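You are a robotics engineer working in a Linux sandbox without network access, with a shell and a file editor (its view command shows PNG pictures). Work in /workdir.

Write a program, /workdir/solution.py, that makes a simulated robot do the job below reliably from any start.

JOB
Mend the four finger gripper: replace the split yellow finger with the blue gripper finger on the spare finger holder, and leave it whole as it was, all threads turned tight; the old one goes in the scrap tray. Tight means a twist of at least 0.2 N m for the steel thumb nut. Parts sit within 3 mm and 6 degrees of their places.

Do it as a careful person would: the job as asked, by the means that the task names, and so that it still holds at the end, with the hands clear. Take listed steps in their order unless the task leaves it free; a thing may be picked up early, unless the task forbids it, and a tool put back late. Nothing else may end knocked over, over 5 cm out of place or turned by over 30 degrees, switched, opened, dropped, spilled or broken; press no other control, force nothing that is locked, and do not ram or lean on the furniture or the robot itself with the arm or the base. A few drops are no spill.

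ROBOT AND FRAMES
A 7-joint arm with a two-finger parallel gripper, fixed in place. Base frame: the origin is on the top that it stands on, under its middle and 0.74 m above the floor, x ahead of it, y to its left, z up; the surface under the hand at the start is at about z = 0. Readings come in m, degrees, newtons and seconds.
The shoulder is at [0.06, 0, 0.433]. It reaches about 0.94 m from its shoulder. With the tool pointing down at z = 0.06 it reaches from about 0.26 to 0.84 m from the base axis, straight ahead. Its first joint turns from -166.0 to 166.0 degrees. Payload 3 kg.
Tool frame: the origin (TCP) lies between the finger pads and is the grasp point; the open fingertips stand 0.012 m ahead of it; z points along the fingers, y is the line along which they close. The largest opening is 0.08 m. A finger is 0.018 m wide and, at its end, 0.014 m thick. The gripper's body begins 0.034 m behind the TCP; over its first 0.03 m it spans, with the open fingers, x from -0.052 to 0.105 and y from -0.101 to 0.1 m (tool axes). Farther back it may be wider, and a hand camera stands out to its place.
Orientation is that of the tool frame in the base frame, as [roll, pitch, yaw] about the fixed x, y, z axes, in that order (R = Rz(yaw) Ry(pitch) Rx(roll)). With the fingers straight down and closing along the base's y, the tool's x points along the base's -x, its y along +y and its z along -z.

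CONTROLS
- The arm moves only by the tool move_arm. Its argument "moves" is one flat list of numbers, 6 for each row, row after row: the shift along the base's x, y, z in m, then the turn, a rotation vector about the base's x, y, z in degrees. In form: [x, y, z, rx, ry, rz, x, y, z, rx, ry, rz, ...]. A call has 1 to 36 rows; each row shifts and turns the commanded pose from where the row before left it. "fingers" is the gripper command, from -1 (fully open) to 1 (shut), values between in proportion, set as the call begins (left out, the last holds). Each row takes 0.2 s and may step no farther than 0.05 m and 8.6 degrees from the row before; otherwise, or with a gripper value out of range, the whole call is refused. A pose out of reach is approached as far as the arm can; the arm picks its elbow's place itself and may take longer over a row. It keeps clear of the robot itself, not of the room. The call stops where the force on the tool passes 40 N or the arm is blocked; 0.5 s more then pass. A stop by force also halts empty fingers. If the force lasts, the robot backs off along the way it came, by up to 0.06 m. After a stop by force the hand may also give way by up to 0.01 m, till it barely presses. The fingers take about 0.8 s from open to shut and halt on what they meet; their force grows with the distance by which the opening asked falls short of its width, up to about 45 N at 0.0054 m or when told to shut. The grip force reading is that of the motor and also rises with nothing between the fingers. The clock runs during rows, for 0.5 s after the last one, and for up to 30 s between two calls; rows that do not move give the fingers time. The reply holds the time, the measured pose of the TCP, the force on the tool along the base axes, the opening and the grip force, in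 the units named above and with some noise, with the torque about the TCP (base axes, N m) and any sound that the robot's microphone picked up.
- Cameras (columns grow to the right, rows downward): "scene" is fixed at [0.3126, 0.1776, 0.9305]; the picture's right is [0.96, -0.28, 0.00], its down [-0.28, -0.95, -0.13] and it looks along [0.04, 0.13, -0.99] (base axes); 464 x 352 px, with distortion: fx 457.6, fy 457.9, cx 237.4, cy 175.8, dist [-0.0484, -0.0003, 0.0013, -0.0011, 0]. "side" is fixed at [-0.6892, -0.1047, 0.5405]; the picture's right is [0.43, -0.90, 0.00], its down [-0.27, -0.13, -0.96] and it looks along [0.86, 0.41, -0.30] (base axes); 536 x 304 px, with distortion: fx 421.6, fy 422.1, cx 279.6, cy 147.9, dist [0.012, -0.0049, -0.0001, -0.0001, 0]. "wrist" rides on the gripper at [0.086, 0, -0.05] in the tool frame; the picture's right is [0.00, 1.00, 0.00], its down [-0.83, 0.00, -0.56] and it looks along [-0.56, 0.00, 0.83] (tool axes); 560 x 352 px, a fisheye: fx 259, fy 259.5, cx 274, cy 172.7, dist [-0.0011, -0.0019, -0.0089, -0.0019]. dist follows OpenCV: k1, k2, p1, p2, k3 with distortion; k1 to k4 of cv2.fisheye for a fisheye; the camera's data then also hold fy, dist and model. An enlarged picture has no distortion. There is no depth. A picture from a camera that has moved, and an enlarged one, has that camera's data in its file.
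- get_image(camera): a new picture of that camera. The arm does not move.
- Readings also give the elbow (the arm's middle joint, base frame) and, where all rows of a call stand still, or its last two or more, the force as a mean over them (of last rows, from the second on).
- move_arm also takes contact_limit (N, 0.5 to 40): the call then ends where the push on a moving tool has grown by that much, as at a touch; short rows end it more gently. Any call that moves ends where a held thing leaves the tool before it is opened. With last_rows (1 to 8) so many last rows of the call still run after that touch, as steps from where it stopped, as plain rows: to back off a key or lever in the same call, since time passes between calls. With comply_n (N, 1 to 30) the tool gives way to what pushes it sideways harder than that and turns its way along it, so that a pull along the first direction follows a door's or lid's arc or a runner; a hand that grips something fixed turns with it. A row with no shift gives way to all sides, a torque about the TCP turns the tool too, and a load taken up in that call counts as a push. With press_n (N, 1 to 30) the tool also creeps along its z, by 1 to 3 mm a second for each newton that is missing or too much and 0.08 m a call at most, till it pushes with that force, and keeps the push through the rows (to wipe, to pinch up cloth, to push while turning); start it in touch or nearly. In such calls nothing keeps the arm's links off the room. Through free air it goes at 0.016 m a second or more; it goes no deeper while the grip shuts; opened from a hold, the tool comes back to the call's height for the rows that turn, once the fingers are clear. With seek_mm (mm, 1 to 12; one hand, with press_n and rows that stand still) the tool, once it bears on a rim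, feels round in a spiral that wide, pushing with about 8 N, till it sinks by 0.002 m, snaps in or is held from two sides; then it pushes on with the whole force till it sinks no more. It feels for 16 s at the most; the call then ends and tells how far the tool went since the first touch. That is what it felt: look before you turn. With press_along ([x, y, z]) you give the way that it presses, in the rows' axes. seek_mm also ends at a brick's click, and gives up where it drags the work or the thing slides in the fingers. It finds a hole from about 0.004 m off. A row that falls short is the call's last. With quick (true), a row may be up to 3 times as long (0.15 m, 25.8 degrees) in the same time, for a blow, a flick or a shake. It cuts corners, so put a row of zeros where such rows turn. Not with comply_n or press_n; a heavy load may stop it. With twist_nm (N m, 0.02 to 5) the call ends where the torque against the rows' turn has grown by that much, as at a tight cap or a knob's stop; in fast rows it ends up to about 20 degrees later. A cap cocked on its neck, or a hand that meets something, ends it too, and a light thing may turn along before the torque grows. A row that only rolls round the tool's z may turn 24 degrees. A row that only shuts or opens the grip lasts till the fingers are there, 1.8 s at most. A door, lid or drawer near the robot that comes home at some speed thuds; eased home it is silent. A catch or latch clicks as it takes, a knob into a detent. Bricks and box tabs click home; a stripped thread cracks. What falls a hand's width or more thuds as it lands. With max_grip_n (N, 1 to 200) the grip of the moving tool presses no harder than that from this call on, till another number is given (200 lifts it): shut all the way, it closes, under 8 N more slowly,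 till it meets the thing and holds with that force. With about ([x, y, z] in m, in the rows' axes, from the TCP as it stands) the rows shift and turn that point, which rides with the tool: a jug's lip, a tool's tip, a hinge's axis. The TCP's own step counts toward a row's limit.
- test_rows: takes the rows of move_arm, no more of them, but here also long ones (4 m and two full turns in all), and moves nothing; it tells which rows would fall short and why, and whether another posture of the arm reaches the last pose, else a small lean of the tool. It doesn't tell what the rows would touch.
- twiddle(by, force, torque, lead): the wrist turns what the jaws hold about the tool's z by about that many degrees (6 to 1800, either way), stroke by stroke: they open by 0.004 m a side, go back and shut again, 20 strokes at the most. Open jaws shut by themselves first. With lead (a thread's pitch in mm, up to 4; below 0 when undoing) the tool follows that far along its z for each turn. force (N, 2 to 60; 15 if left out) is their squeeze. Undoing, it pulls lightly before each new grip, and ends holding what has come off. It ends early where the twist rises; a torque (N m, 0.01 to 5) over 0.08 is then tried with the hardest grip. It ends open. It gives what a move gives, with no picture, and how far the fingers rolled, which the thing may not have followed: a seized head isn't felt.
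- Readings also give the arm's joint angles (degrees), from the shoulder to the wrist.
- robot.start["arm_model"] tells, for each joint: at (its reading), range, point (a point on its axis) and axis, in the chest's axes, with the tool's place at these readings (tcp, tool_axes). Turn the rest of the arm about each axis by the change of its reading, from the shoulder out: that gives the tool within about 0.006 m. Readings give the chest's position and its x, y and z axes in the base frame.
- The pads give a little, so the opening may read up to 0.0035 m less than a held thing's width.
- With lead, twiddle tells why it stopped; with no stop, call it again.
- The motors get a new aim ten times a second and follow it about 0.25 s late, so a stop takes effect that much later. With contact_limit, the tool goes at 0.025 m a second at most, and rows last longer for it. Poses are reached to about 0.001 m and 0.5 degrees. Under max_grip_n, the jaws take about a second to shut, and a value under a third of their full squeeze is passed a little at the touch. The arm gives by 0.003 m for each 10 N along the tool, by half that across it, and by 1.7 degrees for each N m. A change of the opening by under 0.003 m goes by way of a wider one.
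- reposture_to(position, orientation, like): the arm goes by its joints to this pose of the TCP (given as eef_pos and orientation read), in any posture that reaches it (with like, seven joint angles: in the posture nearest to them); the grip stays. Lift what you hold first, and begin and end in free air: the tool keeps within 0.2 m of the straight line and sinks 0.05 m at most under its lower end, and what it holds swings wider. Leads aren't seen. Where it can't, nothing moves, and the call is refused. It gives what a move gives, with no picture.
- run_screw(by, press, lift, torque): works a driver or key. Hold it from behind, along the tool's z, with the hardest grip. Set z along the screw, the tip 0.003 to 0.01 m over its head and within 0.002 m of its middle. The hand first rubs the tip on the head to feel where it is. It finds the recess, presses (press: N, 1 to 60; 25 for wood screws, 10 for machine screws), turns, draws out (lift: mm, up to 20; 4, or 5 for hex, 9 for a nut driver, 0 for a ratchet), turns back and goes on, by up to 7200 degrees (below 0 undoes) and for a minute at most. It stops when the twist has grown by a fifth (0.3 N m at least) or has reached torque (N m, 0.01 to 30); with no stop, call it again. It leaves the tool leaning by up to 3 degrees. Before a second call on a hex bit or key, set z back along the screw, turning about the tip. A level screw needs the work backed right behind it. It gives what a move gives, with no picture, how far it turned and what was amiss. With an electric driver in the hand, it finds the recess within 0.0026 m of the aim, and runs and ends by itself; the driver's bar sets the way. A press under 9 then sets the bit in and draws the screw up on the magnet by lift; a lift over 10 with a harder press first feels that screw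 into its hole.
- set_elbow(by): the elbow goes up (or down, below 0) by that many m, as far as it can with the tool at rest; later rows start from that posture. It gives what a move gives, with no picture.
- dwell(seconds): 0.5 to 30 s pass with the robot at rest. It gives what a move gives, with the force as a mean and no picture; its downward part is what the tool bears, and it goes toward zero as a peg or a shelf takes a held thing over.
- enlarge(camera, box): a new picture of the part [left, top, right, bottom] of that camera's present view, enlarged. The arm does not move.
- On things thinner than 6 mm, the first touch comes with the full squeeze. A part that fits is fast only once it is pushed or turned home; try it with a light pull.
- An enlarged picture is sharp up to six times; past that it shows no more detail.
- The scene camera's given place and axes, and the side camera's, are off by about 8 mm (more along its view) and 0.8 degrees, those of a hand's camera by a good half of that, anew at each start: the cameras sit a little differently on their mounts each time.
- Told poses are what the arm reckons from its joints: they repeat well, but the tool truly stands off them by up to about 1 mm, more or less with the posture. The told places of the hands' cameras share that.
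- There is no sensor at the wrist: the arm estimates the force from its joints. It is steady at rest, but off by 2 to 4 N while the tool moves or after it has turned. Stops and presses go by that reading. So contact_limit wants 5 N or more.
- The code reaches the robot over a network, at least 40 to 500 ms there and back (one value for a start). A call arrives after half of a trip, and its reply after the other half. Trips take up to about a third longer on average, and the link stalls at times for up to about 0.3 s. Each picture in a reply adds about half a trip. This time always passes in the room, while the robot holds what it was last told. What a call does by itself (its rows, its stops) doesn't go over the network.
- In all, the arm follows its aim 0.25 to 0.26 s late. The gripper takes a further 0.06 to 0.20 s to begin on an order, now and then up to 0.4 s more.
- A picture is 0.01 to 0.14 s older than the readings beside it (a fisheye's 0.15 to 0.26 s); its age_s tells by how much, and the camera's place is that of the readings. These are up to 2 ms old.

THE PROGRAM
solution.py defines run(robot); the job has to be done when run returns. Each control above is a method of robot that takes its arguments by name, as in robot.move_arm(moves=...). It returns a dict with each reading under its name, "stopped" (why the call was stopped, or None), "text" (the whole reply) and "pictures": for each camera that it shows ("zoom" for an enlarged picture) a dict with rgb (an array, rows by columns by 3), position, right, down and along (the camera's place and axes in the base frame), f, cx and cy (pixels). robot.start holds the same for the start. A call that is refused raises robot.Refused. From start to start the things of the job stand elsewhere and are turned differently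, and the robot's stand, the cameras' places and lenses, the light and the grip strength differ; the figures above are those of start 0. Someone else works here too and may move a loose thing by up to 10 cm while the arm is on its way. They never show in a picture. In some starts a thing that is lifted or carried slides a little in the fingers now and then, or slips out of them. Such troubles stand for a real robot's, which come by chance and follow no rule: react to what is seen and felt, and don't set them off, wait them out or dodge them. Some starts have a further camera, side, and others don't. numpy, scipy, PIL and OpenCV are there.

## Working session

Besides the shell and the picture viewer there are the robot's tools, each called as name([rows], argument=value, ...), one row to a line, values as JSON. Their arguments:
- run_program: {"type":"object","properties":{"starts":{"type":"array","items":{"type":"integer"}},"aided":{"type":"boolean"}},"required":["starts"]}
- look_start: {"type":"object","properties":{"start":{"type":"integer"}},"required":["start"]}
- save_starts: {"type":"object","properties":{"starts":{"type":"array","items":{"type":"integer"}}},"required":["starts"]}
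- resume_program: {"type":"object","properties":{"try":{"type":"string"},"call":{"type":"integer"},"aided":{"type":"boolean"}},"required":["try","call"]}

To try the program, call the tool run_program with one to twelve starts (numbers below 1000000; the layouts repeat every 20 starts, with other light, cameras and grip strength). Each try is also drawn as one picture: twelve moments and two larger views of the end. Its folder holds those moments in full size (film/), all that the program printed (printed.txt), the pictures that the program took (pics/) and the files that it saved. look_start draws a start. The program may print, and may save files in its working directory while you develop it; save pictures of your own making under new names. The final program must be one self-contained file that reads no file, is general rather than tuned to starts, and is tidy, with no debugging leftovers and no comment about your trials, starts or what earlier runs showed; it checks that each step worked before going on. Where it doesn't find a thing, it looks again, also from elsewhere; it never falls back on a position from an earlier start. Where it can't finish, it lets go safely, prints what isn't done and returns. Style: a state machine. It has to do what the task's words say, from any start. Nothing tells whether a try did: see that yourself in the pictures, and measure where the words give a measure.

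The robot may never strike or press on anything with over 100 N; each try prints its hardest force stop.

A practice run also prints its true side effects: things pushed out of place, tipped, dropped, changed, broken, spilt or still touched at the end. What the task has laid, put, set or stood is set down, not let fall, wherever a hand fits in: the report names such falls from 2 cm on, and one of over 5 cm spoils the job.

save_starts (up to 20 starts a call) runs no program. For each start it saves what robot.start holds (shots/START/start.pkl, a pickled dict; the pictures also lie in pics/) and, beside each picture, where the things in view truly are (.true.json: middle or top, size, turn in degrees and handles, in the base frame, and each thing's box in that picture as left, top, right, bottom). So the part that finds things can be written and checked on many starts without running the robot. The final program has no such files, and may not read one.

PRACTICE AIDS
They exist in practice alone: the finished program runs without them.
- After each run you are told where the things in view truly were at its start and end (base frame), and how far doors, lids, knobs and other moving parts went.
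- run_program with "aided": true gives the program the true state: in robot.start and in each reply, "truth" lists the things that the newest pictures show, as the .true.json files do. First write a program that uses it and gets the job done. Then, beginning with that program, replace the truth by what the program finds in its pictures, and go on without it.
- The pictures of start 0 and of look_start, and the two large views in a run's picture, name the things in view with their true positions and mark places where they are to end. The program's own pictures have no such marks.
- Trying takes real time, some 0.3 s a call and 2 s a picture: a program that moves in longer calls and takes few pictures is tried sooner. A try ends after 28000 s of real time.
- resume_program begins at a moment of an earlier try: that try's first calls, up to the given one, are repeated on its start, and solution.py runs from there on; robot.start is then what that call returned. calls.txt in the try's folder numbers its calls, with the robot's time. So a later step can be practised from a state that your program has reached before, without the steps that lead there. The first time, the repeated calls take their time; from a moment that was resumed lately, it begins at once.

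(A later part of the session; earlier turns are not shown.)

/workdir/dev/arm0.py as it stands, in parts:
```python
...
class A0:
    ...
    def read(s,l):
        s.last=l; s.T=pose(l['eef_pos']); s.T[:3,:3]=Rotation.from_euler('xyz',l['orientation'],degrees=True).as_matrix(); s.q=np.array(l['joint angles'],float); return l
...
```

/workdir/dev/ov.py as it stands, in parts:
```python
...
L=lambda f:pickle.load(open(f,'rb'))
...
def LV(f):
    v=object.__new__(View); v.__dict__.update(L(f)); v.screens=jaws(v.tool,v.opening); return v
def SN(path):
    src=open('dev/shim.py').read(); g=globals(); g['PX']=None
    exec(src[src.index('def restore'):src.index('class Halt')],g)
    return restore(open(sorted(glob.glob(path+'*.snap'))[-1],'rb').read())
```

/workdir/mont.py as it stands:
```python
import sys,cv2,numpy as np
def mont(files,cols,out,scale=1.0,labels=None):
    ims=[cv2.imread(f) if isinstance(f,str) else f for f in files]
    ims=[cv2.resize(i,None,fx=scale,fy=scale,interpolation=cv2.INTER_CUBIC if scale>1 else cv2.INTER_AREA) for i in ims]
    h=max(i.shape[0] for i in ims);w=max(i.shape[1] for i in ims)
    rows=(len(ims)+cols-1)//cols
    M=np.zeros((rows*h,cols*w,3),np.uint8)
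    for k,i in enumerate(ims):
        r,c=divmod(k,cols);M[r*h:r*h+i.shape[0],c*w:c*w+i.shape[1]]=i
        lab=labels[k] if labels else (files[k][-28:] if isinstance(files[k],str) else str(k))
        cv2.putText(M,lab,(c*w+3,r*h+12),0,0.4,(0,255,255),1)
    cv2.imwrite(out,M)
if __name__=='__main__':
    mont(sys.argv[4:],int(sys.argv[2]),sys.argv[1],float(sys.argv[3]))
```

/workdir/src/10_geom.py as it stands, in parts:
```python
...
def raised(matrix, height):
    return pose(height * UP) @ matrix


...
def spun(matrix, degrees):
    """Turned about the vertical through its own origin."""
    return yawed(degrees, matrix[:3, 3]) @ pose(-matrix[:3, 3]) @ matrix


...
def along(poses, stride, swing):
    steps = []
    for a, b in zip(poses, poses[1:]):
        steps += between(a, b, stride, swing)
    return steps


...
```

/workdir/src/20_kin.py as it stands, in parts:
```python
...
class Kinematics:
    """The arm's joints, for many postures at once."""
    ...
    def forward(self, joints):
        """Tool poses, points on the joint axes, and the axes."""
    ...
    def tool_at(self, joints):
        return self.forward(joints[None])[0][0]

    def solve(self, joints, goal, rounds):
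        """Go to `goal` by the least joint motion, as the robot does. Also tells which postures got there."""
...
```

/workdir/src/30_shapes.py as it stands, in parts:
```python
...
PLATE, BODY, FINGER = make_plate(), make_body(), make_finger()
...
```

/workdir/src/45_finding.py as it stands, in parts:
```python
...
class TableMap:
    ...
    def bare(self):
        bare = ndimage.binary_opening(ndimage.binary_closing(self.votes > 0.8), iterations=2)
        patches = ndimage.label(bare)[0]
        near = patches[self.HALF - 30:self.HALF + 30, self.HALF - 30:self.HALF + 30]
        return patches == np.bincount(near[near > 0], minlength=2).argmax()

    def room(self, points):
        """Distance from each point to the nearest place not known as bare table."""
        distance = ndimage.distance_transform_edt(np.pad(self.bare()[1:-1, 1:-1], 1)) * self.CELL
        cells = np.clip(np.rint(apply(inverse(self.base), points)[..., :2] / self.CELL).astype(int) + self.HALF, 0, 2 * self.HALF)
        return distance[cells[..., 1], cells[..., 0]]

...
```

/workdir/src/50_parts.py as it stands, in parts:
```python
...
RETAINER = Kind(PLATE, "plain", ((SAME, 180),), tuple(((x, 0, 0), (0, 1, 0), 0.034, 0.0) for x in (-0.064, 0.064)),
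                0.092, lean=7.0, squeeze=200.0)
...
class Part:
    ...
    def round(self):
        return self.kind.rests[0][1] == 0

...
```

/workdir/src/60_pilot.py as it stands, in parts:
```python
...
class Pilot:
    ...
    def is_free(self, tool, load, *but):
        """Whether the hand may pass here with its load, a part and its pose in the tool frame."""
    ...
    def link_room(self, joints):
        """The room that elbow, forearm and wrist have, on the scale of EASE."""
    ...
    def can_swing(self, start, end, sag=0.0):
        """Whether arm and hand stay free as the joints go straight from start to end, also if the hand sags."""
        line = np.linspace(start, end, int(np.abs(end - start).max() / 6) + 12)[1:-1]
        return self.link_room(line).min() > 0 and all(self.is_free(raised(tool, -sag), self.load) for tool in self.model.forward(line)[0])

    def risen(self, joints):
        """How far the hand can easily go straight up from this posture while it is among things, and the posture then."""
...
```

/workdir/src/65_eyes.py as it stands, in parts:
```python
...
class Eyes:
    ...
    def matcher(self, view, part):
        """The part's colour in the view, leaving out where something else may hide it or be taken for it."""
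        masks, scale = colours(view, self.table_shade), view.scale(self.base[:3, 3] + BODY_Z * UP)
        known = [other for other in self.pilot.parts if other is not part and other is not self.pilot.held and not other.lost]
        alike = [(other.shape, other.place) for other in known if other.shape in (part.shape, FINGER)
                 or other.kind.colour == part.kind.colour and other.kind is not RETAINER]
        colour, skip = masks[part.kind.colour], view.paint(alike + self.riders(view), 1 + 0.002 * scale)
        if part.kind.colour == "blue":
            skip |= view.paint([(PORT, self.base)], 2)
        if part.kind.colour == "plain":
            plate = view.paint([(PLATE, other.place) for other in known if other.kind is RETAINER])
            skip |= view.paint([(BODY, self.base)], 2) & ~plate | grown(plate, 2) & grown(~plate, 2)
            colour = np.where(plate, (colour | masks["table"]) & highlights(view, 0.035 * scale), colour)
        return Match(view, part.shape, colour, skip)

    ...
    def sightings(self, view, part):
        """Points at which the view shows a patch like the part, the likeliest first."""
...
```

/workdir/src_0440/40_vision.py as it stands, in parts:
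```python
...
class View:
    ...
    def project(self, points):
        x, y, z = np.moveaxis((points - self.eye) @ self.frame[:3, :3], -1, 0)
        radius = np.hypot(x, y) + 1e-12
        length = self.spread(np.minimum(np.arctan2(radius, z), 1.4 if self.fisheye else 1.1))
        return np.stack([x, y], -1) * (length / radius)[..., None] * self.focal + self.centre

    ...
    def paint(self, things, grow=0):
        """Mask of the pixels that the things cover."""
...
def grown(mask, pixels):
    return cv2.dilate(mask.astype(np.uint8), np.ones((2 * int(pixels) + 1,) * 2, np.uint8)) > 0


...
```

run_program(starts=[8])

```text
start 8: the program ran to its end; ended at 816 s after 427 calls; force stops 0; side effects: none; picture: runs/039_start8/film.png
truly, at the start (base frame, m): blue gripper finger middle [0.368, 0.354, 0.115], turned 135.0 degrees; blue gripper finger middle [0.523, 0.401, 0.049], turned 12.0 degrees; blue gripper finger middle [0.403, 0.318, 0.115], turned -45.0 degrees; blue gripper finger middle [0.375, 0.29, 0.115], turned -45.0 degrees; retainer plate middle [0.371, 0.322, 0.076], turned -135.0 degrees; red spacer middle [0.419, 0.37, 0.085], turned -135.0 degrees; red spacer middle [0.323, 0.274, 0.085], turned -135.0 degrees; steel thumb nut middle [0.419, 0.37, 0.097], turned -135.0 degrees; steel thumb nut middle [0.323, 0.274, 0.097], turned -135.0 degrees; split yellow finger middle [0.339, 0.325, 0.115], turned 135.0 degrees; mend scrap top [0.59, 0.513, 0.004], turned -135.0 degrees; spare finger holder middle [0.131, 0.223, 0.007], turned -135.0 degrees
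truly, at the end (base frame, m): blue gripper finger middle [0.368, 0.354, 0.115], turned 135.0 degrees; blue gripper finger middle [0.34, 0.325, 0.115], turned 135.0 degrees; blue gripper finger middle [0.403, 0.318, 0.115], turned -45.0 degrees; blue gripper finger middle [0.375, 0.29, 0.115], turned -45.0 degrees; retainer plate middle [0.22, 0.427, 0.004], turned -135.0 degrees; red spacer middle [0.498, 0.336, 0.005], turned 135.0 degrees; red spacer middle [0.329, 0.195, 0.005], turned -135.0 degrees; steel thumb nut middle [0.457, 0.435, 0.008], turned -94.0 degrees; steel thumb nut middle [0.37, 0.21, 0.008], turned -38.0 degrees; split yellow finger middle [0.591, 0.513, 0.053], turned 136.0 degrees; mend scrap top [0.591, 0.513, 0.004], turned -135.0 degrees; gripper leaflet middle [0.52, 0.141, 0.133], turned -134.0 degrees; stock carton middle [0.795, 0.322, 0.035], turned -138.0 degrees; scrap tray middle [0.591, 0.513, 0.015], turned -135.0 degrees
335.8  15.3] for 9.0 set_down
[273 t596 cpu23] release far spacer 
   fit confirm [278] q 0.98 [0.5 0.8 0. ] [-0. -0. -0.]
[278 t602 cpu23] reach retainer plate 
   fit confirm [283] q 0.91 [-0.3  0.4  0.1] [-0.1  0.1  0.2]
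[285 t614 cpu24] lift retainer plate 
   fit locate_in_hand [306] q 0.89 [ 0.4  0.  -1.1] [ 0.3  0.4 -0.3]
   fit locate_in_hand [322] q 0.92 [ 0.1  0.4 -0.4] [-0.1 -0.1 -0.1]
[322 t646 cpu25] carry retainer plate 
[323 t650 cpu26] set_down retainer plate -> [287.  435.3   3.8] yaw 45.0 tilt 0.0
   fit locate_in_hand [325] q 0.91 [ 0. -0. -0.] [-0. -0. -0.]
   touch 329 at [332.3 481.1  13.9] for 7.4 set_down
[329 t658 cpu26] release retainer plate 
   fit confirm [334] q 0.78 [0.  0.5 0. ] [0.  0.  0.2]
[334 t664 cpu26] reach split yellow finger 
   fit confirm [339] q 0.89 [-0.3  0.2  1.9] [ 0.6 -0.6  0.4]
[341 t675 cpu27] lift split yellow finger 
[344 t680 cpu27] carry split yellow finger 
   fit confirm [348] q 0.93 [-0.   0.3  0. ] [-0. -0. -0.]
[348 t687 cpu27] set_down split yellow finger -> [590.2 512.8   4. ] yaw 135.2 tilt 0.0
   fit locate_in_hand [349] q 0.87 [ 0.2 -2.3  1.7] [1.9 0.1 1.4]
   touch 353 at [592.2 512.6  88.3] for 79.4 set_down
[353 t695 cpu27] release split yellow finger 
   fit confirm [358] q 0.79 [1.2 0.8 0. ] [-0.  -0.   0.7]
[358 t700 cpu27] reach spare blue finger 
   fit confirm [363] q 0.73 [-0.2  0.6  0. ] [-0.  0.  1.]
[365 t711 cpu29] lift spare blue finger 
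[368 t715 cpu29] carry spare blue finger 
   reposture [ 86.  28. -52. 105.  22.  62. -74.] True
   reposture [  40.  -14.    7.  164.   -3.    3. -174.] True
   reposture [  48.   -0.    1.  157.   -3.   13. -172.] True
[374 t726 cpu30] insert spare blue finger -> [339.4 325.4  65.8] yaw 134.7 tilt 0.0
   fit locate_in_hand [376] q 0.84 [ 0.6  1.8 -0.6] [-1.2  0.2 -0.4]
   fit seat_offset [376] q 0.95 [ 0.2 -0.5  0.8] [0.  0.  0.1]
   touch 383 at [339.8 324.8 146.3] for 142.8 slide
   touch 384 at [339.8 324.8 146.3] for 140.3 insert
[384 t738 cpu30] release spare blue finger 
   fit confirm [389] q 0.72 [ 0.3 -0.9  1.2] [ 0.3 -0.1 -0. ]
[389 t743 cpu30] reach retainer plate 
   fit confirm [395] q 0.79 [0.  0.3 0. ] [0. 0. 0.]
[397 t760 cpu31] lift retainer plate 
lift: the retainer plate is not between the jaws
[399 t762 cpu31] recover retainer plate 
[402 t775 cpu31] search  
The retainer plate is nowhere to be found.
[426 t815 cpu32] give_up retainer plate 
Not done: retainer plate, far spacer, near spacer, near thumb nut, far thumb nut
```

```bash
cd /workdir; cat dall.txt; ls runs/039_start8 | grep -v snap | tr '\n' ' '; cat t25.py; sed -n '/^39[3-9] /p;/^40[0-4] /p' runs/039_start8/moves.txt | cut -c1-220; python3 t25.py runs/039_start8 394 395 405 408 411 414
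```

```text
1 picks 12 reps 18 margin 5 cpu 35 [] 
cramped 10
cramped 8
2 picks 11 reps 12 margin 0 cpu 80 [('carry', 'near thumb nut', 'noway'), ('release', 'near thumb nut', 'the arm fell short of its aim'), ('reach', 'near thumb nut', 'the arm fell short of its aim')] {('loosen', 'near thumb nut', 6), ('tighten', 'near thumb nut', 6), ('go', 'near thumb nut', 6), ('recover', 'near thumb nut', 6), ('release', 'near thumb nut', 6)}
3 picks 12 reps 21 margin 4 cpu 38 [] 
4 picks 12 reps 18 margin 0 cpu 80 [('reach', 'far thumb nut', 'noway')] {('recover', 'far thumb nut', 6)}
cramped 9
cramped 9
cramped 9
cramped 9
cramped 9
cramped 9
cramped 9
cramped 9
cramped 9
cramped 9
cramped 9
cramped 9
cramped 9
Not done: split yellow finger, spare blue finger, near thumb nut, far thumb nut
5 picks 1 reps 39 margin 0 cpu 41 [] {('loosen', 'near thumb nut', 6), ('give_up', 'near thumb nut', 6)}
cramped 4
6 picks 12 reps 9 margin 0 cpu 35 [('release', 'near thumb nut', 'the arm fell short of its aim')] {('tighten', 'near thumb nut', 6), ('recover', 'near thumb nut', 6), ('release', 'near thumb nut', 6)}
7 picks 12 reps 3 margin 0 cpu 32 [('release', 'near thumb nut', 'the arm fell short of its aim'), ('reach', 'far thumb nut', 'the arm fell short of its aim')] {('go', 'far thumb nut', 6), ('recover', 'near thumb nut', 6), ('release', 'near thumb nut', 6)}
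cramped 10
cramped 10
cramped 10
cramped 10
cramped 10
cramped 10
cramped 10
cramped 10
cramped 10
cramped 10
cramped 10
cramped 10
cramped 10
Not done: split yellow finger, spare blue finger, near thumb nut, far thumb nut
8 picks 1 reps 39 margin 0 cpu 35 [] {('give_up', 'near thumb nut', 6)}
cramped 5
cramped 5
cramped 5
cramped 5
cramped 5
cramped 5
cramped 5
cramped 5
cramped 5
cramped 5
cramped 5
cramped 5
cramped 5
Not done: split yellow finger, spare blue finger, near thumb nut, far thumb nut
9 picks 1 reps 39 margin 0 cpu 32 [] {('give_up', 'near thumb nut', 6)}
cramped 5
cramped 2
10 picks 1 reps 3 margin 3 cpu 26 [('reach', 'near thumb nut', 'noway'), ('reach', 'near thumb nut', 'noway'), ('reach', 'near thumb nut', 'noway')] 
11 picks 12 reps 24 margin 0 cpu 38 [] {('change_posture', 'spare blue finger', 0)}
cramped 4
12 picks 1 reps 3 margin 0 cpu 17 [('reach', 'near thumb nut', 'noway'), ('reach', 'near thumb nut', 'noway'), ('reach', 'near thumb nut', 'noway')] {('recover', 'near thumb nut', 3), ('change_posture', 'near thumb nut', 3)}
cramped 4
cramped 2
13 picks 1 reps 3 margin 2 cpu 25 [('reach', 'near thumb nut', 'noway'), ('reach', 'near thumb nut', 'noway'), ('reach', 'near thumb nut', 'noway')] {('loosen', 'near thumb nut', 6)}
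14 picks 12 reps 15 margin 5 cpu 34 [] 
cramped 10
cramped 10
cramped 10
cramped 10
cramped 10
cramped 10
cramped 10
cramped 10
cramped 10
cramped 10
cramped 10
cramped 10
cramped 10
Not done: split yellow finger, spare blue finger, near thumb nut, far thumb nut
15 picks 1 reps 39 margin 0 cpu 38 [] {('give_up', 'near thumb nut', 6)}
cramped 5
cramped 5
cramped 5
cramped 5
cramped 5
cramped 5
cramped 5
cramped 5
cramped 5
cramped 5
cramped 5
cramped 5
cramped 5
Not done: split yellow finger, spare blue finger, near thumb nut, far thumb nut
16 picks 1 reps 39 margin 0 cpu 29 [] {('give_up', 'near thumb nut', 6)}
cramped 11
cramped 11
cramped 11
cramped 11
cramped 11
cramped 11
cramped 11
cramped 11
cramped 11
cramped 11
cramped 11
cramped 11
cramped 11
Not done: split yellow finger, spare blue finger, near thumb nut, far thumb nut
17 picks 1 reps 39 margin 0 cpu 35 [] {('give_up', 'near thumb nut', 6)}
cramped 3
18 picks 1 reps 3 margin 4 cpu 21 [('reach', 'near thumb nut', 'noway'), ('reach', 'near thumb nut', 'noway'), ('reach', 'near thumb nut', 'noway')] 
cramped 7
cramped 7
cramped 7
cramped 7
cramped 7
cramped 7
cramped 7
cramped 7
cramped 7
cramped 7
cramped 7
cramped 7
cramped 7
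Not done: split yellow finger, spare blue finger, near thumb nut, far thumb nut
19 picks 1 reps 39 margin 0 cpu 40 [] {('loosen', 'near thumb nut', 4), ('change_posture', 'near thumb nut', 4), ('release', 'near thumb nut', 4), ('give_up', 'near thumb nut', 4)}
cramped 3
cramped 6
cramped 6
cramped 6
cramped 6
cramped 6
cramped 6
cramped 6
cramped 6
cramped 6
cramped 6
cramped 6
Not done: near thumb nut, far thumb nut
0 picks 11 reps 57 margin 3 cpu 59 [] 
calls.txt film film.png moves.txt pics printed.txt solution.py v0003.pkl v0006.pkl v0009.pkl v0012.pkl v0015.pkl v0018.pkl v0021.pkl v0024.pkl v0027.pkl v0030.pkl v0033.pkl v0036.pkl v0039.pkl v0043.pkl v0044.pkl v0121.pkl v0122.pkl v0131.pkl v0139.pkl v0140.pkl v0221.pkl v0222.pkl v0231.pkl v0235.pkl v0236.pkl v0244.pkl v0245.pkl v0254.pkl v0259.pkl v0260.pkl v0268.pkl v0269.pkl v0278.pkl v0282.pkl v0283.pkl v0291.pkl v0294.pkl v0297.pkl v0300.pkl v0303.pkl v0306.pkl v0309.pkl v0312.pkl v0315.pkl v0318.pkl v0321.pkl v0322.pkl v0325.pkl v0334.pkl v0338.pkl v0339.pkl v0347.pkl v0348.pkl v0349.pkl v0358.pkl v0362.pkl v0363.pkl v0376.pkl v0389.pkl v0394.pkl v0395.pkl v0405.pkl v0408.pkl v0411.pkl v0414.pkl v0417.pkl v0420.pkl v0423.pkl v0426.pkl exec(open('dev/ov.py').read())
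d=sys.argv[1]; ims=[cv2.resize(LV(f'{d}/v{int(n):04d}.pkl').rgb[...,::-1].copy(),None,fx=1,fy=1) for n in sys.argv[2:]]
H=max(i.shape[0] for i in ims); ims=[cv2.copyMakeBorder(i,0,H-i.shape[0],0,560-i.shape[1],0) for i in ims]
while len(ims)%3: ims.append(ims[0]*0)
cv2.imwrite('v/a.png',np.vstack([np.hstack(ims[i:i+3]) for i in range(0,len(ims),3)]))
393 755.4 dwell 0 {'seconds': 0.5} [0.3324, 0.4816, 0.1328] [180.0, -7.0, -135.1] F [1.1, 3.2, -0.9] T [-0.19, -0.13, 0.07] op 0.0485 0.0 j [85.0, 36.3, -23.8, 118.6, 27.3, 37.5, -3.6]  
396 757.5 move_arm 6 {} [0.3324, 0.4811, 0.0461] [-180.0, -7.0, -134.6] F [0.2, 2.9, -0.9] T [-0.23, -0.29, -0.1] op 0.0485 0.0 j [80.8, 48.2, -18.3, 113.2, 32.8, 31.0, -7.7]  
397 760.2 move_arm 11 {'contact_limit': 6.0} [0.3318, 0.4814, 0.014] [-180.0, -7.0, -134.6] F [0.0, 0.3, 0.1] T [-0.07, 0.21, 0.17] op 0.0485 0.0 j [79.7, 52.9, -16.8, 110.3, 34.8, 29.1, -8.9]  
398 761.4 move_arm 1 {'fingers': 1.0, 'max_grip_n': 200.0} [0.332, 0.4813, 0.014] [-180.0, -7.0, -134.6] F [0.4, 0.4, -0.4] T [-0.06, 0.18, 0.13] op 0.0 36.8 j [79.7, 52.9, -16.8, 110.3, 34.7, 29.1, -8.9]  
399 762.5 move_arm 3 {} [0.332, 0.4813, 0.014] [-180.0, -7.0, -134.6] F [0.5, 0.4, -0.4] T [-0.07, 0.17, 0.13] op 0.0 37.3 j [79.7, 52.9, -16.8, 110.3, 34.7, 29.1, -8.9]  
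400 763.9 move_arm 1 {'fingers': -0.19999999999999996} [0.332, 0.4813, 0.014] [-180.0, -7.0, -134.6] F [0.3, 0.3, -0.7] T [-0.09, 0.17, 0.13] op 0.0478 0.0 j [79.7, 52.9, -16.8, 110.3, 34.7, 29.1, -8.9]  
401 771.7 move_arm 36 {'contact_limit': 12} [0.3316, 0.4808, 0.1576] [-180.0, -7.0, -134.6] F [-1.1, -1.1, 0.4] T [0.14, -0.22, -0.23] op 0.0478 0.0 j [86.9, 33.1, -26.1, 119.7, 25.8, 39.7, -3.0]  
402 774.8 move_arm 13 {'contact_limit': 12} [0.3318, 0.4815, 0.2102] [179.9, -7.0, -134.6] F [1.5, 1.0, -0.9] T [-0.16, 0.21, 0.27] op 0.0478 0.1 j [88.7, 26.4, -28.8, 120.8, 20.8, 44.5, 0.4]  
403 778.6 move_arm 16 {} [0.2781, 0.4243, 0.3656] [179.9, -25.1, -117.8] F [0.6, 1.4, 0.7] T [-0.16, 0.21, 0.18] op 0.0478 0.1 j [90.4, 8.0, -28.7, 116.9, 3.5, 81.2, -2.4]  
404 779.7 dwell 0 {'seconds': 0.5} [0.2781, 0.4244, 0.3654] [179.9, -25.1, -117.8] F [0.7, 1.7, 0.7] T [-0.19, 0.15, 0.14] op 0.0478 0.0 j [90.4, 8.0, -28.7, 116.9, 3.6, 81.2, -2.4]  
```

View /workdir/v/a.png

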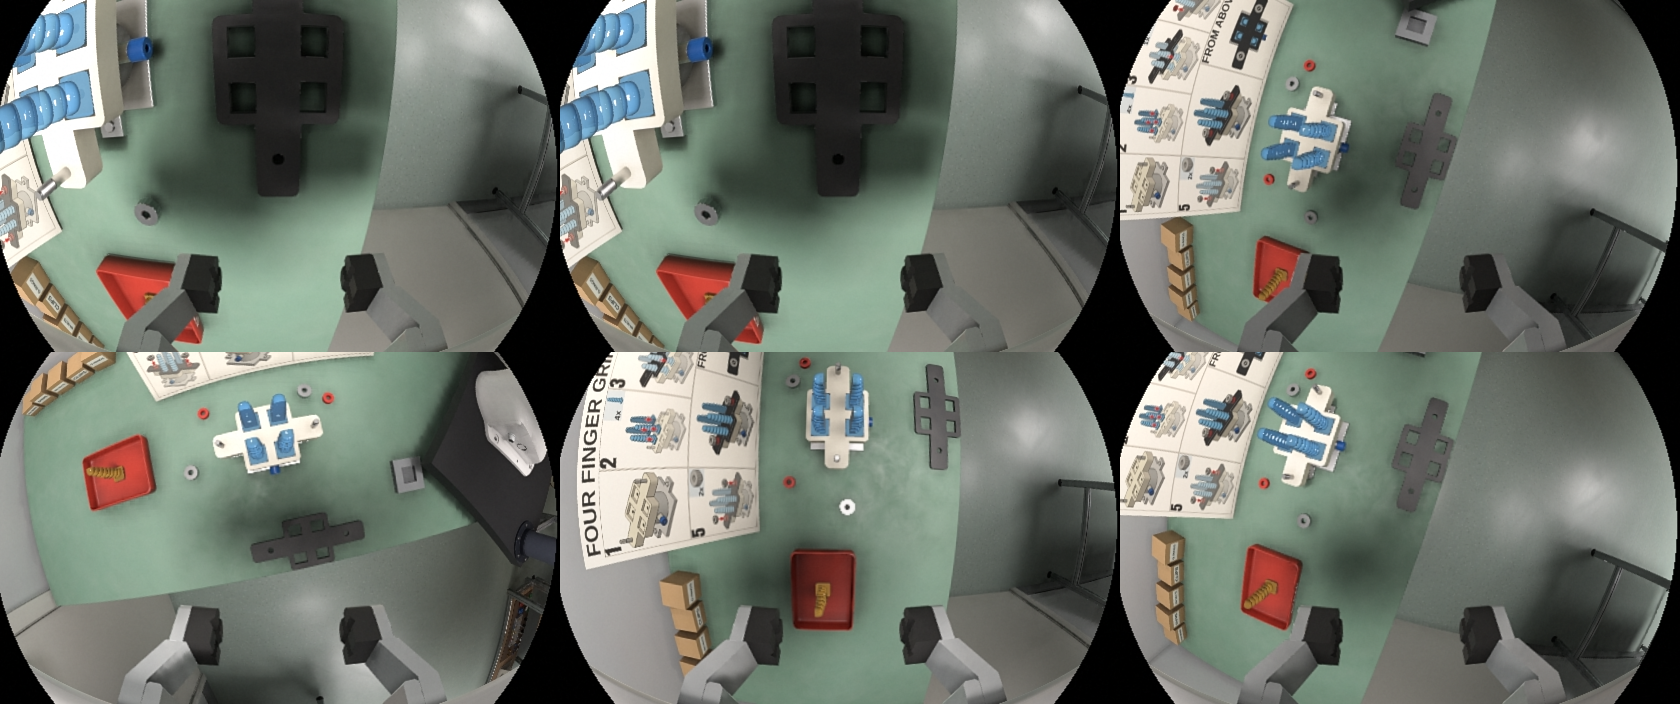

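```bash
cd /workdir && head -40 runs/039_start8/printed.txt; awk '$1>140 && $1<222' runs/039_start8/moves.txt | grep -v dwell | awk 'NR%8<2' | sed 's/ move_arm.*} \[/ [/; s/ F .* j / j /'
```

```text
[0 t0 cpu0] survey  
   fit calibrate [18, 21, 24, 27] q 0.90 [ 2.8 -2.1 -0.1] [0.  0.  0.4]
   fit calibrate [18, 21, 24, 27] q 0.91 [-0.  -0.  -0.1] [0. 0. 0.]
[27 t46 cpu4] search  
   recognise scrap tray [30, 33] [591.2 517.1  15. ] 1.82 [590.2 512.8  -0.1] yaw 44.8 tilt 0.8
[33 t60 cpu5] search  
   recognise spare blue finger [36, 39] [519.  402.3  49. ] 1.84 [522.9 400.6   0.5] yaw 11.2 tilt 0.3
[39 t70 cpu7] reach far thumb nut 
   fit confirm [44] q 0.95 [0.  0.7 0.7] [-0.  0. -0.]
[46 t85 cpu9] loosen far thumb nut 
[115 t270 cpu10] lift far thumb nut 
[118 t273 cpu10] carry far thumb nut 
[121 t278 cpu11] set_down far thumb nut -> [456.7 434.4   7.3] yaw 74.7 tilt 0.0
   fit locate_in_hand [122] q 0.97 [ 0.3  0.7 -0.4] [-0.1  0.2 -0. ]
   touch 126 at [457.  435.6  17.6] for 10.8 set_down
[126 t286 cpu11] release far thumb nut 
   fit confirm [131] q 0.71 [-0.3  0.9  0. ] [-0.   0.   0.1]
[131 t292 cpu11] reach near thumb nut 
   reposture [ 58.   6.  -7. 130. -20.  37. -50.] True
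   reposture [117. -23. -65. 142. 132. -22.  84.] True
   reposture [129.  17. -67. 154. 121.   8.  82.] True
   fit confirm [140] q 0.92 [-0.  -0.6  0.9] [ 0. -0.  0.]
[142 t311 cpu13] loosen near thumb nut 
[215 t503 cpu15] lift near thumb nut 
[218 t506 cpu15] carry near thumb nut 
[221 t511 cpu15] set_down near thumb nut -> [370.7 208.6   7.3] yaw 74.7 tilt 0.0
   fit locate_in_hand [222] q 0.81 [0.1 0.3 0.6] [-0.2 -0.1 -0.3]
   touch 226 at [370.  209.7  18.2] for 11.8 set_down
[226 t518 cpu15] release near thumb nut 
   fit confirm [231] q 0.73 [-0.  1.  0.] [-0.  -0.   0.1]
[231 t524 cpu15] reach near spacer 
   fit confirm [236] q 0.96 [ 0.4 -0.4  1.5] [ 0.  0. -0.]
[238 t536 cpu17] lift near spacer 
[241 t541 cpu17] carry near spacer 
[244 t546 cpu18] set_down near spacer -> [328.2 194.7   4.8] yaw 44.7 tilt 0.0
   fit locate_in_hand [245] q 0.79 [ 0.4 -0.2  0. ] [ 0.1 -2.2  0. ]
   touch 249 at [328.2 194.4  15.3] for 9.0 set_down
[249 t553 cpu18] release near spacer 
   fit confirm [254] q 0.98 [0.7 0.1 0. ] [-0.  0.  0.]
[254 t559 cpu18] reach far spacer 
141 308.3 [0.3227, 0.2729, 0.1397] [179.9, -23.6, 44.6] j [123.2, 37.5, -56.7, 152.0, 131.9, 23.9, 82.9]  
148 326.8 [0.323, 0.2737, 0.1085] [180.0, -23.9, 79.0] j [121.1, 48.1, -59.9, 153.1, 124.4, 49.4, 56.6]  
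149 329.6 [0.3226, 0.2736, 0.1091] [179.8, -24.0, 10.6] j [110.5, 41.8, -40.4, 141.1, 143.2, 5.1, 106.5]  
156 349.4 [0.3232, 0.2734, 0.1094] [180.0, -23.7, 78.9] j [120.8, 47.4, -59.8, 153.1, 123.9, 48.6, 56.6]  
157 352.6 [0.323, 0.2734, 0.1098] [179.8, -23.8, 10.4] j [110.1, 41.3, -40.1, 141.2, 142.5, 4.9, 107.0]  
164 373.1 [0.323, 0.2736, 0.1108] [-180.0, -23.9, 78.8] j [121.2, 47.5, -60.2, 153.2, 124.0, 48.8, 56.8]  
165 375.7 [0.3225, 0.2728, 0.111] [180.0, -24.0, 10.4] j [110.9, 41.4, -40.8, 141.5, 142.6, 5.2, 107.1]  
172 395.1 [0.3231, 0.2734, 0.1114] [180.0, -23.9, 78.9] j [120.2, 46.1, -59.8, 153.2, 123.6, 47.7, 56.0]  
173 397.6 [0.3226, 0.2733, 0.1111] [179.9, -23.9, 10.5] j [110.4, 41.1, -40.4, 141.3, 142.9, 4.8, 106.4]  
180 417.4 [0.3231, 0.2733, 0.1129] [180.0, -24.1, 79.0] j [120.3, 45.8, -60.0, 153.3, 123.6, 47.8, 55.7]  
181 420.0 [0.323, 0.2736, 0.1129] [180.0, -24.0, 10.5] j [110.7, 41.0, -40.7, 141.5, 142.5, 4.9, 106.9]  
188 440.2 [0.3231, 0.2739, 0.1136] [180.0, -23.9, 78.7] j [120.4, 45.7, -60.0, 153.2, 123.4, 47.3, 56.2]  
189 443.3 [0.3227, 0.2738, 0.1137] [179.8, -23.9, 10.5] j [110.8, 40.9, -40.7, 141.5, 141.7, 4.7, 107.7]  
196 462.7 [0.3231, 0.2733, 0.1138] [180.0, -23.9, 78.8] j [120.6, 45.7, -60.2, 153.4, 123.3, 47.5, 56.2]  
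197 465.6 [0.3225, 0.2733, 0.1146] [-180.0, -23.9, 10.4] j [110.3, 40.3, -40.5, 141.5, 142.8, 4.4, 106.2]  
204 481.3 [0.3229, 0.273, 0.1151] [-180.0, -23.8, 78.6] j [120.1, 44.7, -60.0, 153.4, 122.9, 46.6, 55.9]  
205 483.9 [0.3228, 0.2735, 0.1152] [-180.0, -23.9, 10.4] j [110.4, 40.3, -40.6, 141.6, 142.2, 4.4, 106.7]  
212 496.0 [0.3232, 0.2737, 0.1155] [-179.9, -24.0, 78.5] j [120.4, 44.9, -60.2, 153.4, 123.1, 46.9, 56.1]  
213 498.8 [0.3228, 0.2738, 0.1156] [179.9, -24.0, 10.5] j [110.6, 40.4, -40.7, 141.6, 142.3, 4.4, 106.7]  
```

```bash
cd /workdir && cat > t49.py <<'E'
exec(open('dev/ov.py').read())
k=Kinematics(L('shots/8/start.pkl'))
for q0,sw,name in (([121.1, 48.1, -59.9, 153.1, 124.4, 49.4, 56.6],34,'real: 110.6 40.4 -40.7 141.6 142.3 4.4 106.7'),([7.4, 31.5, 14.3, 137.6, -131.0, -5.6, -104.3],30,'real -16.8, 33.3, 33.7, 146.0, -105.9, 5.6, -138.0')):
  print(name)
  for step in (8.5,4.25,2):
    q=np.array([q0]); T=k.tool_at(q[0])
    for i in range(36):
        for P in along([T,spun(T,-2*sw)],0.02,step): q,_=k.solve(q,P,3)
        a=q[0]
        for P in along([spun(T,-2*sw),T],0.02,step): q,_=k.solve(q,P,3)
        if i in(0,35): print(step,i,a.round(1),q[0].round(1))
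E
python3 t49.py; python3 dry.py 8 | head -12
```

```text
real: 110.6 40.4 -40.7 141.6 142.3 4.4 106.7
8.5 0 [112.2  42.6 -41.3 141.8 140.9   6.5 109.5] [122.7  50.1 -60.8 153.4 124.7  51.2  57.9]
8.5 35 [141.7  67.3 -56.5 150.  121.9  31.8 151.2] [142.4  84.4 -65.1 157.5 135.4  79.   78.9]
4.25 0 [111.9  42.4 -41.2 141.7 141.3   6.4 108.9] [122.   49.1 -60.4 153.2 124.6  50.3  57.3]
4.25 35 [136.1  60.6 -54.2 148.7 123.   25.3 145. ] [138.8  77.3 -65.6 156.7 132.4  73.7  74.5]
2 0 [111.7  42.4 -41.1 141.6 141.5   6.3 108.6] [121.5  48.6 -60.1 153.2 124.5  49.9  56.9]
2 35 [126.5  51.6 -49.2 146.2 127.2  16.1 133.2] [133.1  66.3 -65.1 155.4 128.6  64.9  67.8]
real -16.8, 33.3, 33.7, 146.0, -105.9, 5.6, -138.0
8.5 0 [  -4.    28.4   30.   146.7 -111.7   16.5  -63.1] [   6.4   31.5   14.8  138.3 -128.2   -5.2 -107.8]
8.5 35 [ -31.7   42.    53.8  149.4 -111.7   34.   -74.4] [ -24.    38.2   39.5  146.  -106.4   10.6 -140.9]
4.25 0 [  -3.4   28.2   29.4  146.6 -111.8   16.2  -62.8] [   6.9   31.5   14.6  138.  -129.5   -5.4 -106.1]
4.25 35 [ -28.2   39.3   51.1  149.  -111.3   31.   -72.7] [ -19.2   36.2   35.5  145.3 -107.3    7.6 -138.2]
2 0 [  -3.1   28.1   29.1  146.6 -111.8   16.   -62.7] [   7.2   31.5   14.4  137.8 -130.3   -5.5 -105.2]
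2 35 [ -21.9   35.3   45.8  148.3 -111.    26.3  -70. ] [ -10.5   33.5   28.   143.9 -110.1    2.7 -132.4]
reach  far thumb nut        uv [0.068 0.    0.107] yaw  180 lean  14  j [ 59.  36. -12. 121.  13.  39.  -8.] 1.3s
carry  far thumb nut        uv [0.16  0.02  0.136] yaw -120 lean  14  j [ 59.  40. -10. 106.  -8.  43. -48.] 0.5s
   reposture [ 68.  19. -16. 108. -15.  65. -51.]
   reposture [ 73. -20.  -6. 163. 101. -15. 111.]
   reposture [ 72.  12. -10. 155.  87.  -2. 110.]
reach  near thumb nut       uv [-0.068  0.     0.108] yaw    0 lean  14  j [ 77.  28. -17. 142. 127.   5.  71.] 2.9s
cramped 10
   reposture [ 83. -35. -54. 160.  48.  28. 100.]
   reposture [ 73. -20.  -6. 163. 101. -15. 111.]
   reposture [ 72.  12. -10. 155.  87.  -2. 110.]
reach  near thumb nut       uv [-0.068  0.     0.108] yaw    0 lean  14  j [ 77.  28. -17. 142. 127.   5.  71.] 1.8s
cramped 10
```

```bash
cd /workdir && python3 - <<'E'
f='src/45_finding.py'; s=open(f).read()
s=s.replace('''    def room(self, points):''','''    def top(self, view):
        """Mask of the table's top in the view."""
        points = self.points[self.bare()]
        corners = points[ConvexHull(points[:, :2]).vertices]
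        outline = np.linspace(corners, np.roll(corners, -1, 0), 30, axis=1).reshape(-1, 3)
        return cv2.fillPoly(np.zeros(view.size[::-1], np.uint8), [view.project(outline).astype(np.int32)], 1) > 0

    def room(self, points):''')
open(f,'w').write(s)
f='src/65_eyes.py'; s=open(f).read()
s=s.replace('''            skip |= view.paint([(BODY, self.base)], 2) & ~plate | grown(plate, 2) & grown(~plate, 2)
''','''            skip |= (view.paint([(BODY, self.base)]) | ~self.map.top(view)) & ~plate | grown(plate, 1) & grown(~plate, 1)
            skip = grown(skip, 2)
''')
open(f,'w').write(s)
f='src/60_pilot.py'; s=open(f).read()
s=s.replace('''        line = np.linspace(start, end, int(np.abs(end - start).max() / 6) + 12)[1:-1]
        return self.link_room(line).min() > 0 and all(self.is_free(raised(tool, -sag), self.load) for tool in self.model.forward(line)[0])
''','''        line = np.linspace(start, end, int(np.abs(end - start).max() / 6) + 12)
        room, tools = self.link_room(line), self.model.forward(line[1:-1])[0]
        return room.min() > min(0, room[0] - 1) and all(self.is_free(raised(tool, -sag), self.load) for tool in tools)
''')
open(f,'w').write(s)
E
cat > t50.py <<'E'
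exec(open('dev/ov.py').read())
job=SN('runs/039_start8/s0402_search'); e=job.eyes; P=[p for p in job.parts if p.kind is RETAINER][0]
ims=[]
for n in (405,408,411,414,417,420):
    v=LV(f'runs/039_start8/v{n:04d}.pkl'); job.arm.tool=v.tool; t=time.time(); print(n,e.sightings(v,P),time.time()-t); m=e.matcher(v,P)
    im=v.rgb[...,::-1].copy(); im[~m.judged]//=3; im[m.colour&m.judged]=(255,0,255); ims.append(im)
cv2.imwrite('v/a.png',np.vstack([np.hstack(ims[:3]),np.hstack(ims[3:])]))
E
python3 t50.py
```

```text
405 [] 0.05144834518432617
408 [array([0.2176, 0.4398, 0.004 ])] 0.05678200721740723
411 [array([0.2308, 0.4523, 0.004 ])] 0.04621243476867676
414 [array([0.2326, 0.4624, 0.004 ])] 0.04259228706359863
417 [] 0.03972816467285156
420 [] 0.042059898376464844
```

View /workdir/v/a.png

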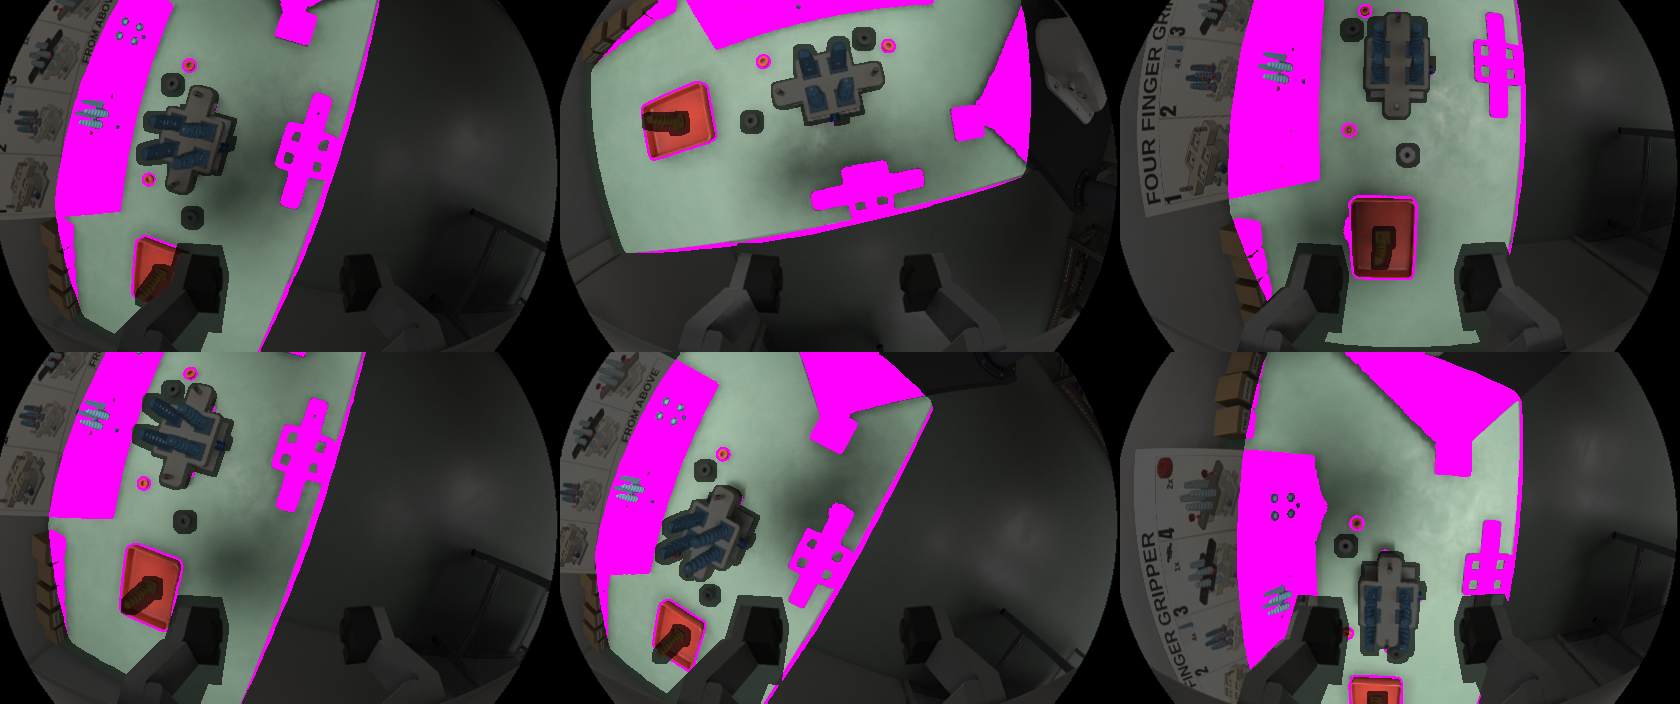

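```bash
cd /workdir && python3 - <<'E'
f='src/45_finding.py'; s=open(f).read()
old=s[s.index("    def top(self, view):"):s.index("    def room(self, points):")]
new='''    def top(self, view):
        """Mask of the table's top in the view, with the small things on it but without its very edge."""
        beyond = ndimage.distance_transform_edt(~np.pad(self.bare(), 20)) > 16
        inner = (ndimage.distance_transform_edt(~beyond) > 19)[20:-20, 20:-20].astype(np.uint8)
        outlines = cv2.findContours(inner, cv2.RETR_EXTERNAL, cv2.CHAIN_APPROX_NONE)[0]
        outlines = [view.project(self.points[cells[:, 0, 1], cells[:, 0, 0]]).astype(np.int32) for cells in outlines]
        return cv2.fillPoly(np.zeros(view.size[::-1], np.uint8), outlines, 1) > 0

'''
s=s.replace(old,new); open(f,'w').write(s)
f='src/65_eyes.py'; s=open(f).read()
s=s.replace('''            skip |= (view.paint([(BODY, self.base)]) | ~self.map.top(view)) & ~plate | grown(plate, 1) & grown(~plate, 1)
            skip = grown(skip, 2)
''','''            skip |= (view.paint([(BODY, self.base)], 2) | ~self.map.top(view)) & ~plate
            skip |= grown(plate, 2) & grown(~plate, 2) | grown(masks["red"], 2) & ~masks["red"]
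''')
open(f,'w').write(s)
E
python3 t50.py
```

```text
405 [array([0.2213, 0.4246, 0.004 ])] 0.04712319374084473
408 [array([0.225 , 0.4259, 0.004 ])] 0.042951345443725586
411 [array([0.2261, 0.4298, 0.004 ])] 0.04654693603515625
414 [array([0.2236, 0.4288, 0.004 ])] 0.04106473922729492
417 [array([0.2164, 0.4192, 0.004 ])] 0.04170703887939453
420 [array([0.2083, 0.4099, 0.004 ])] 0.041538238525390625
```

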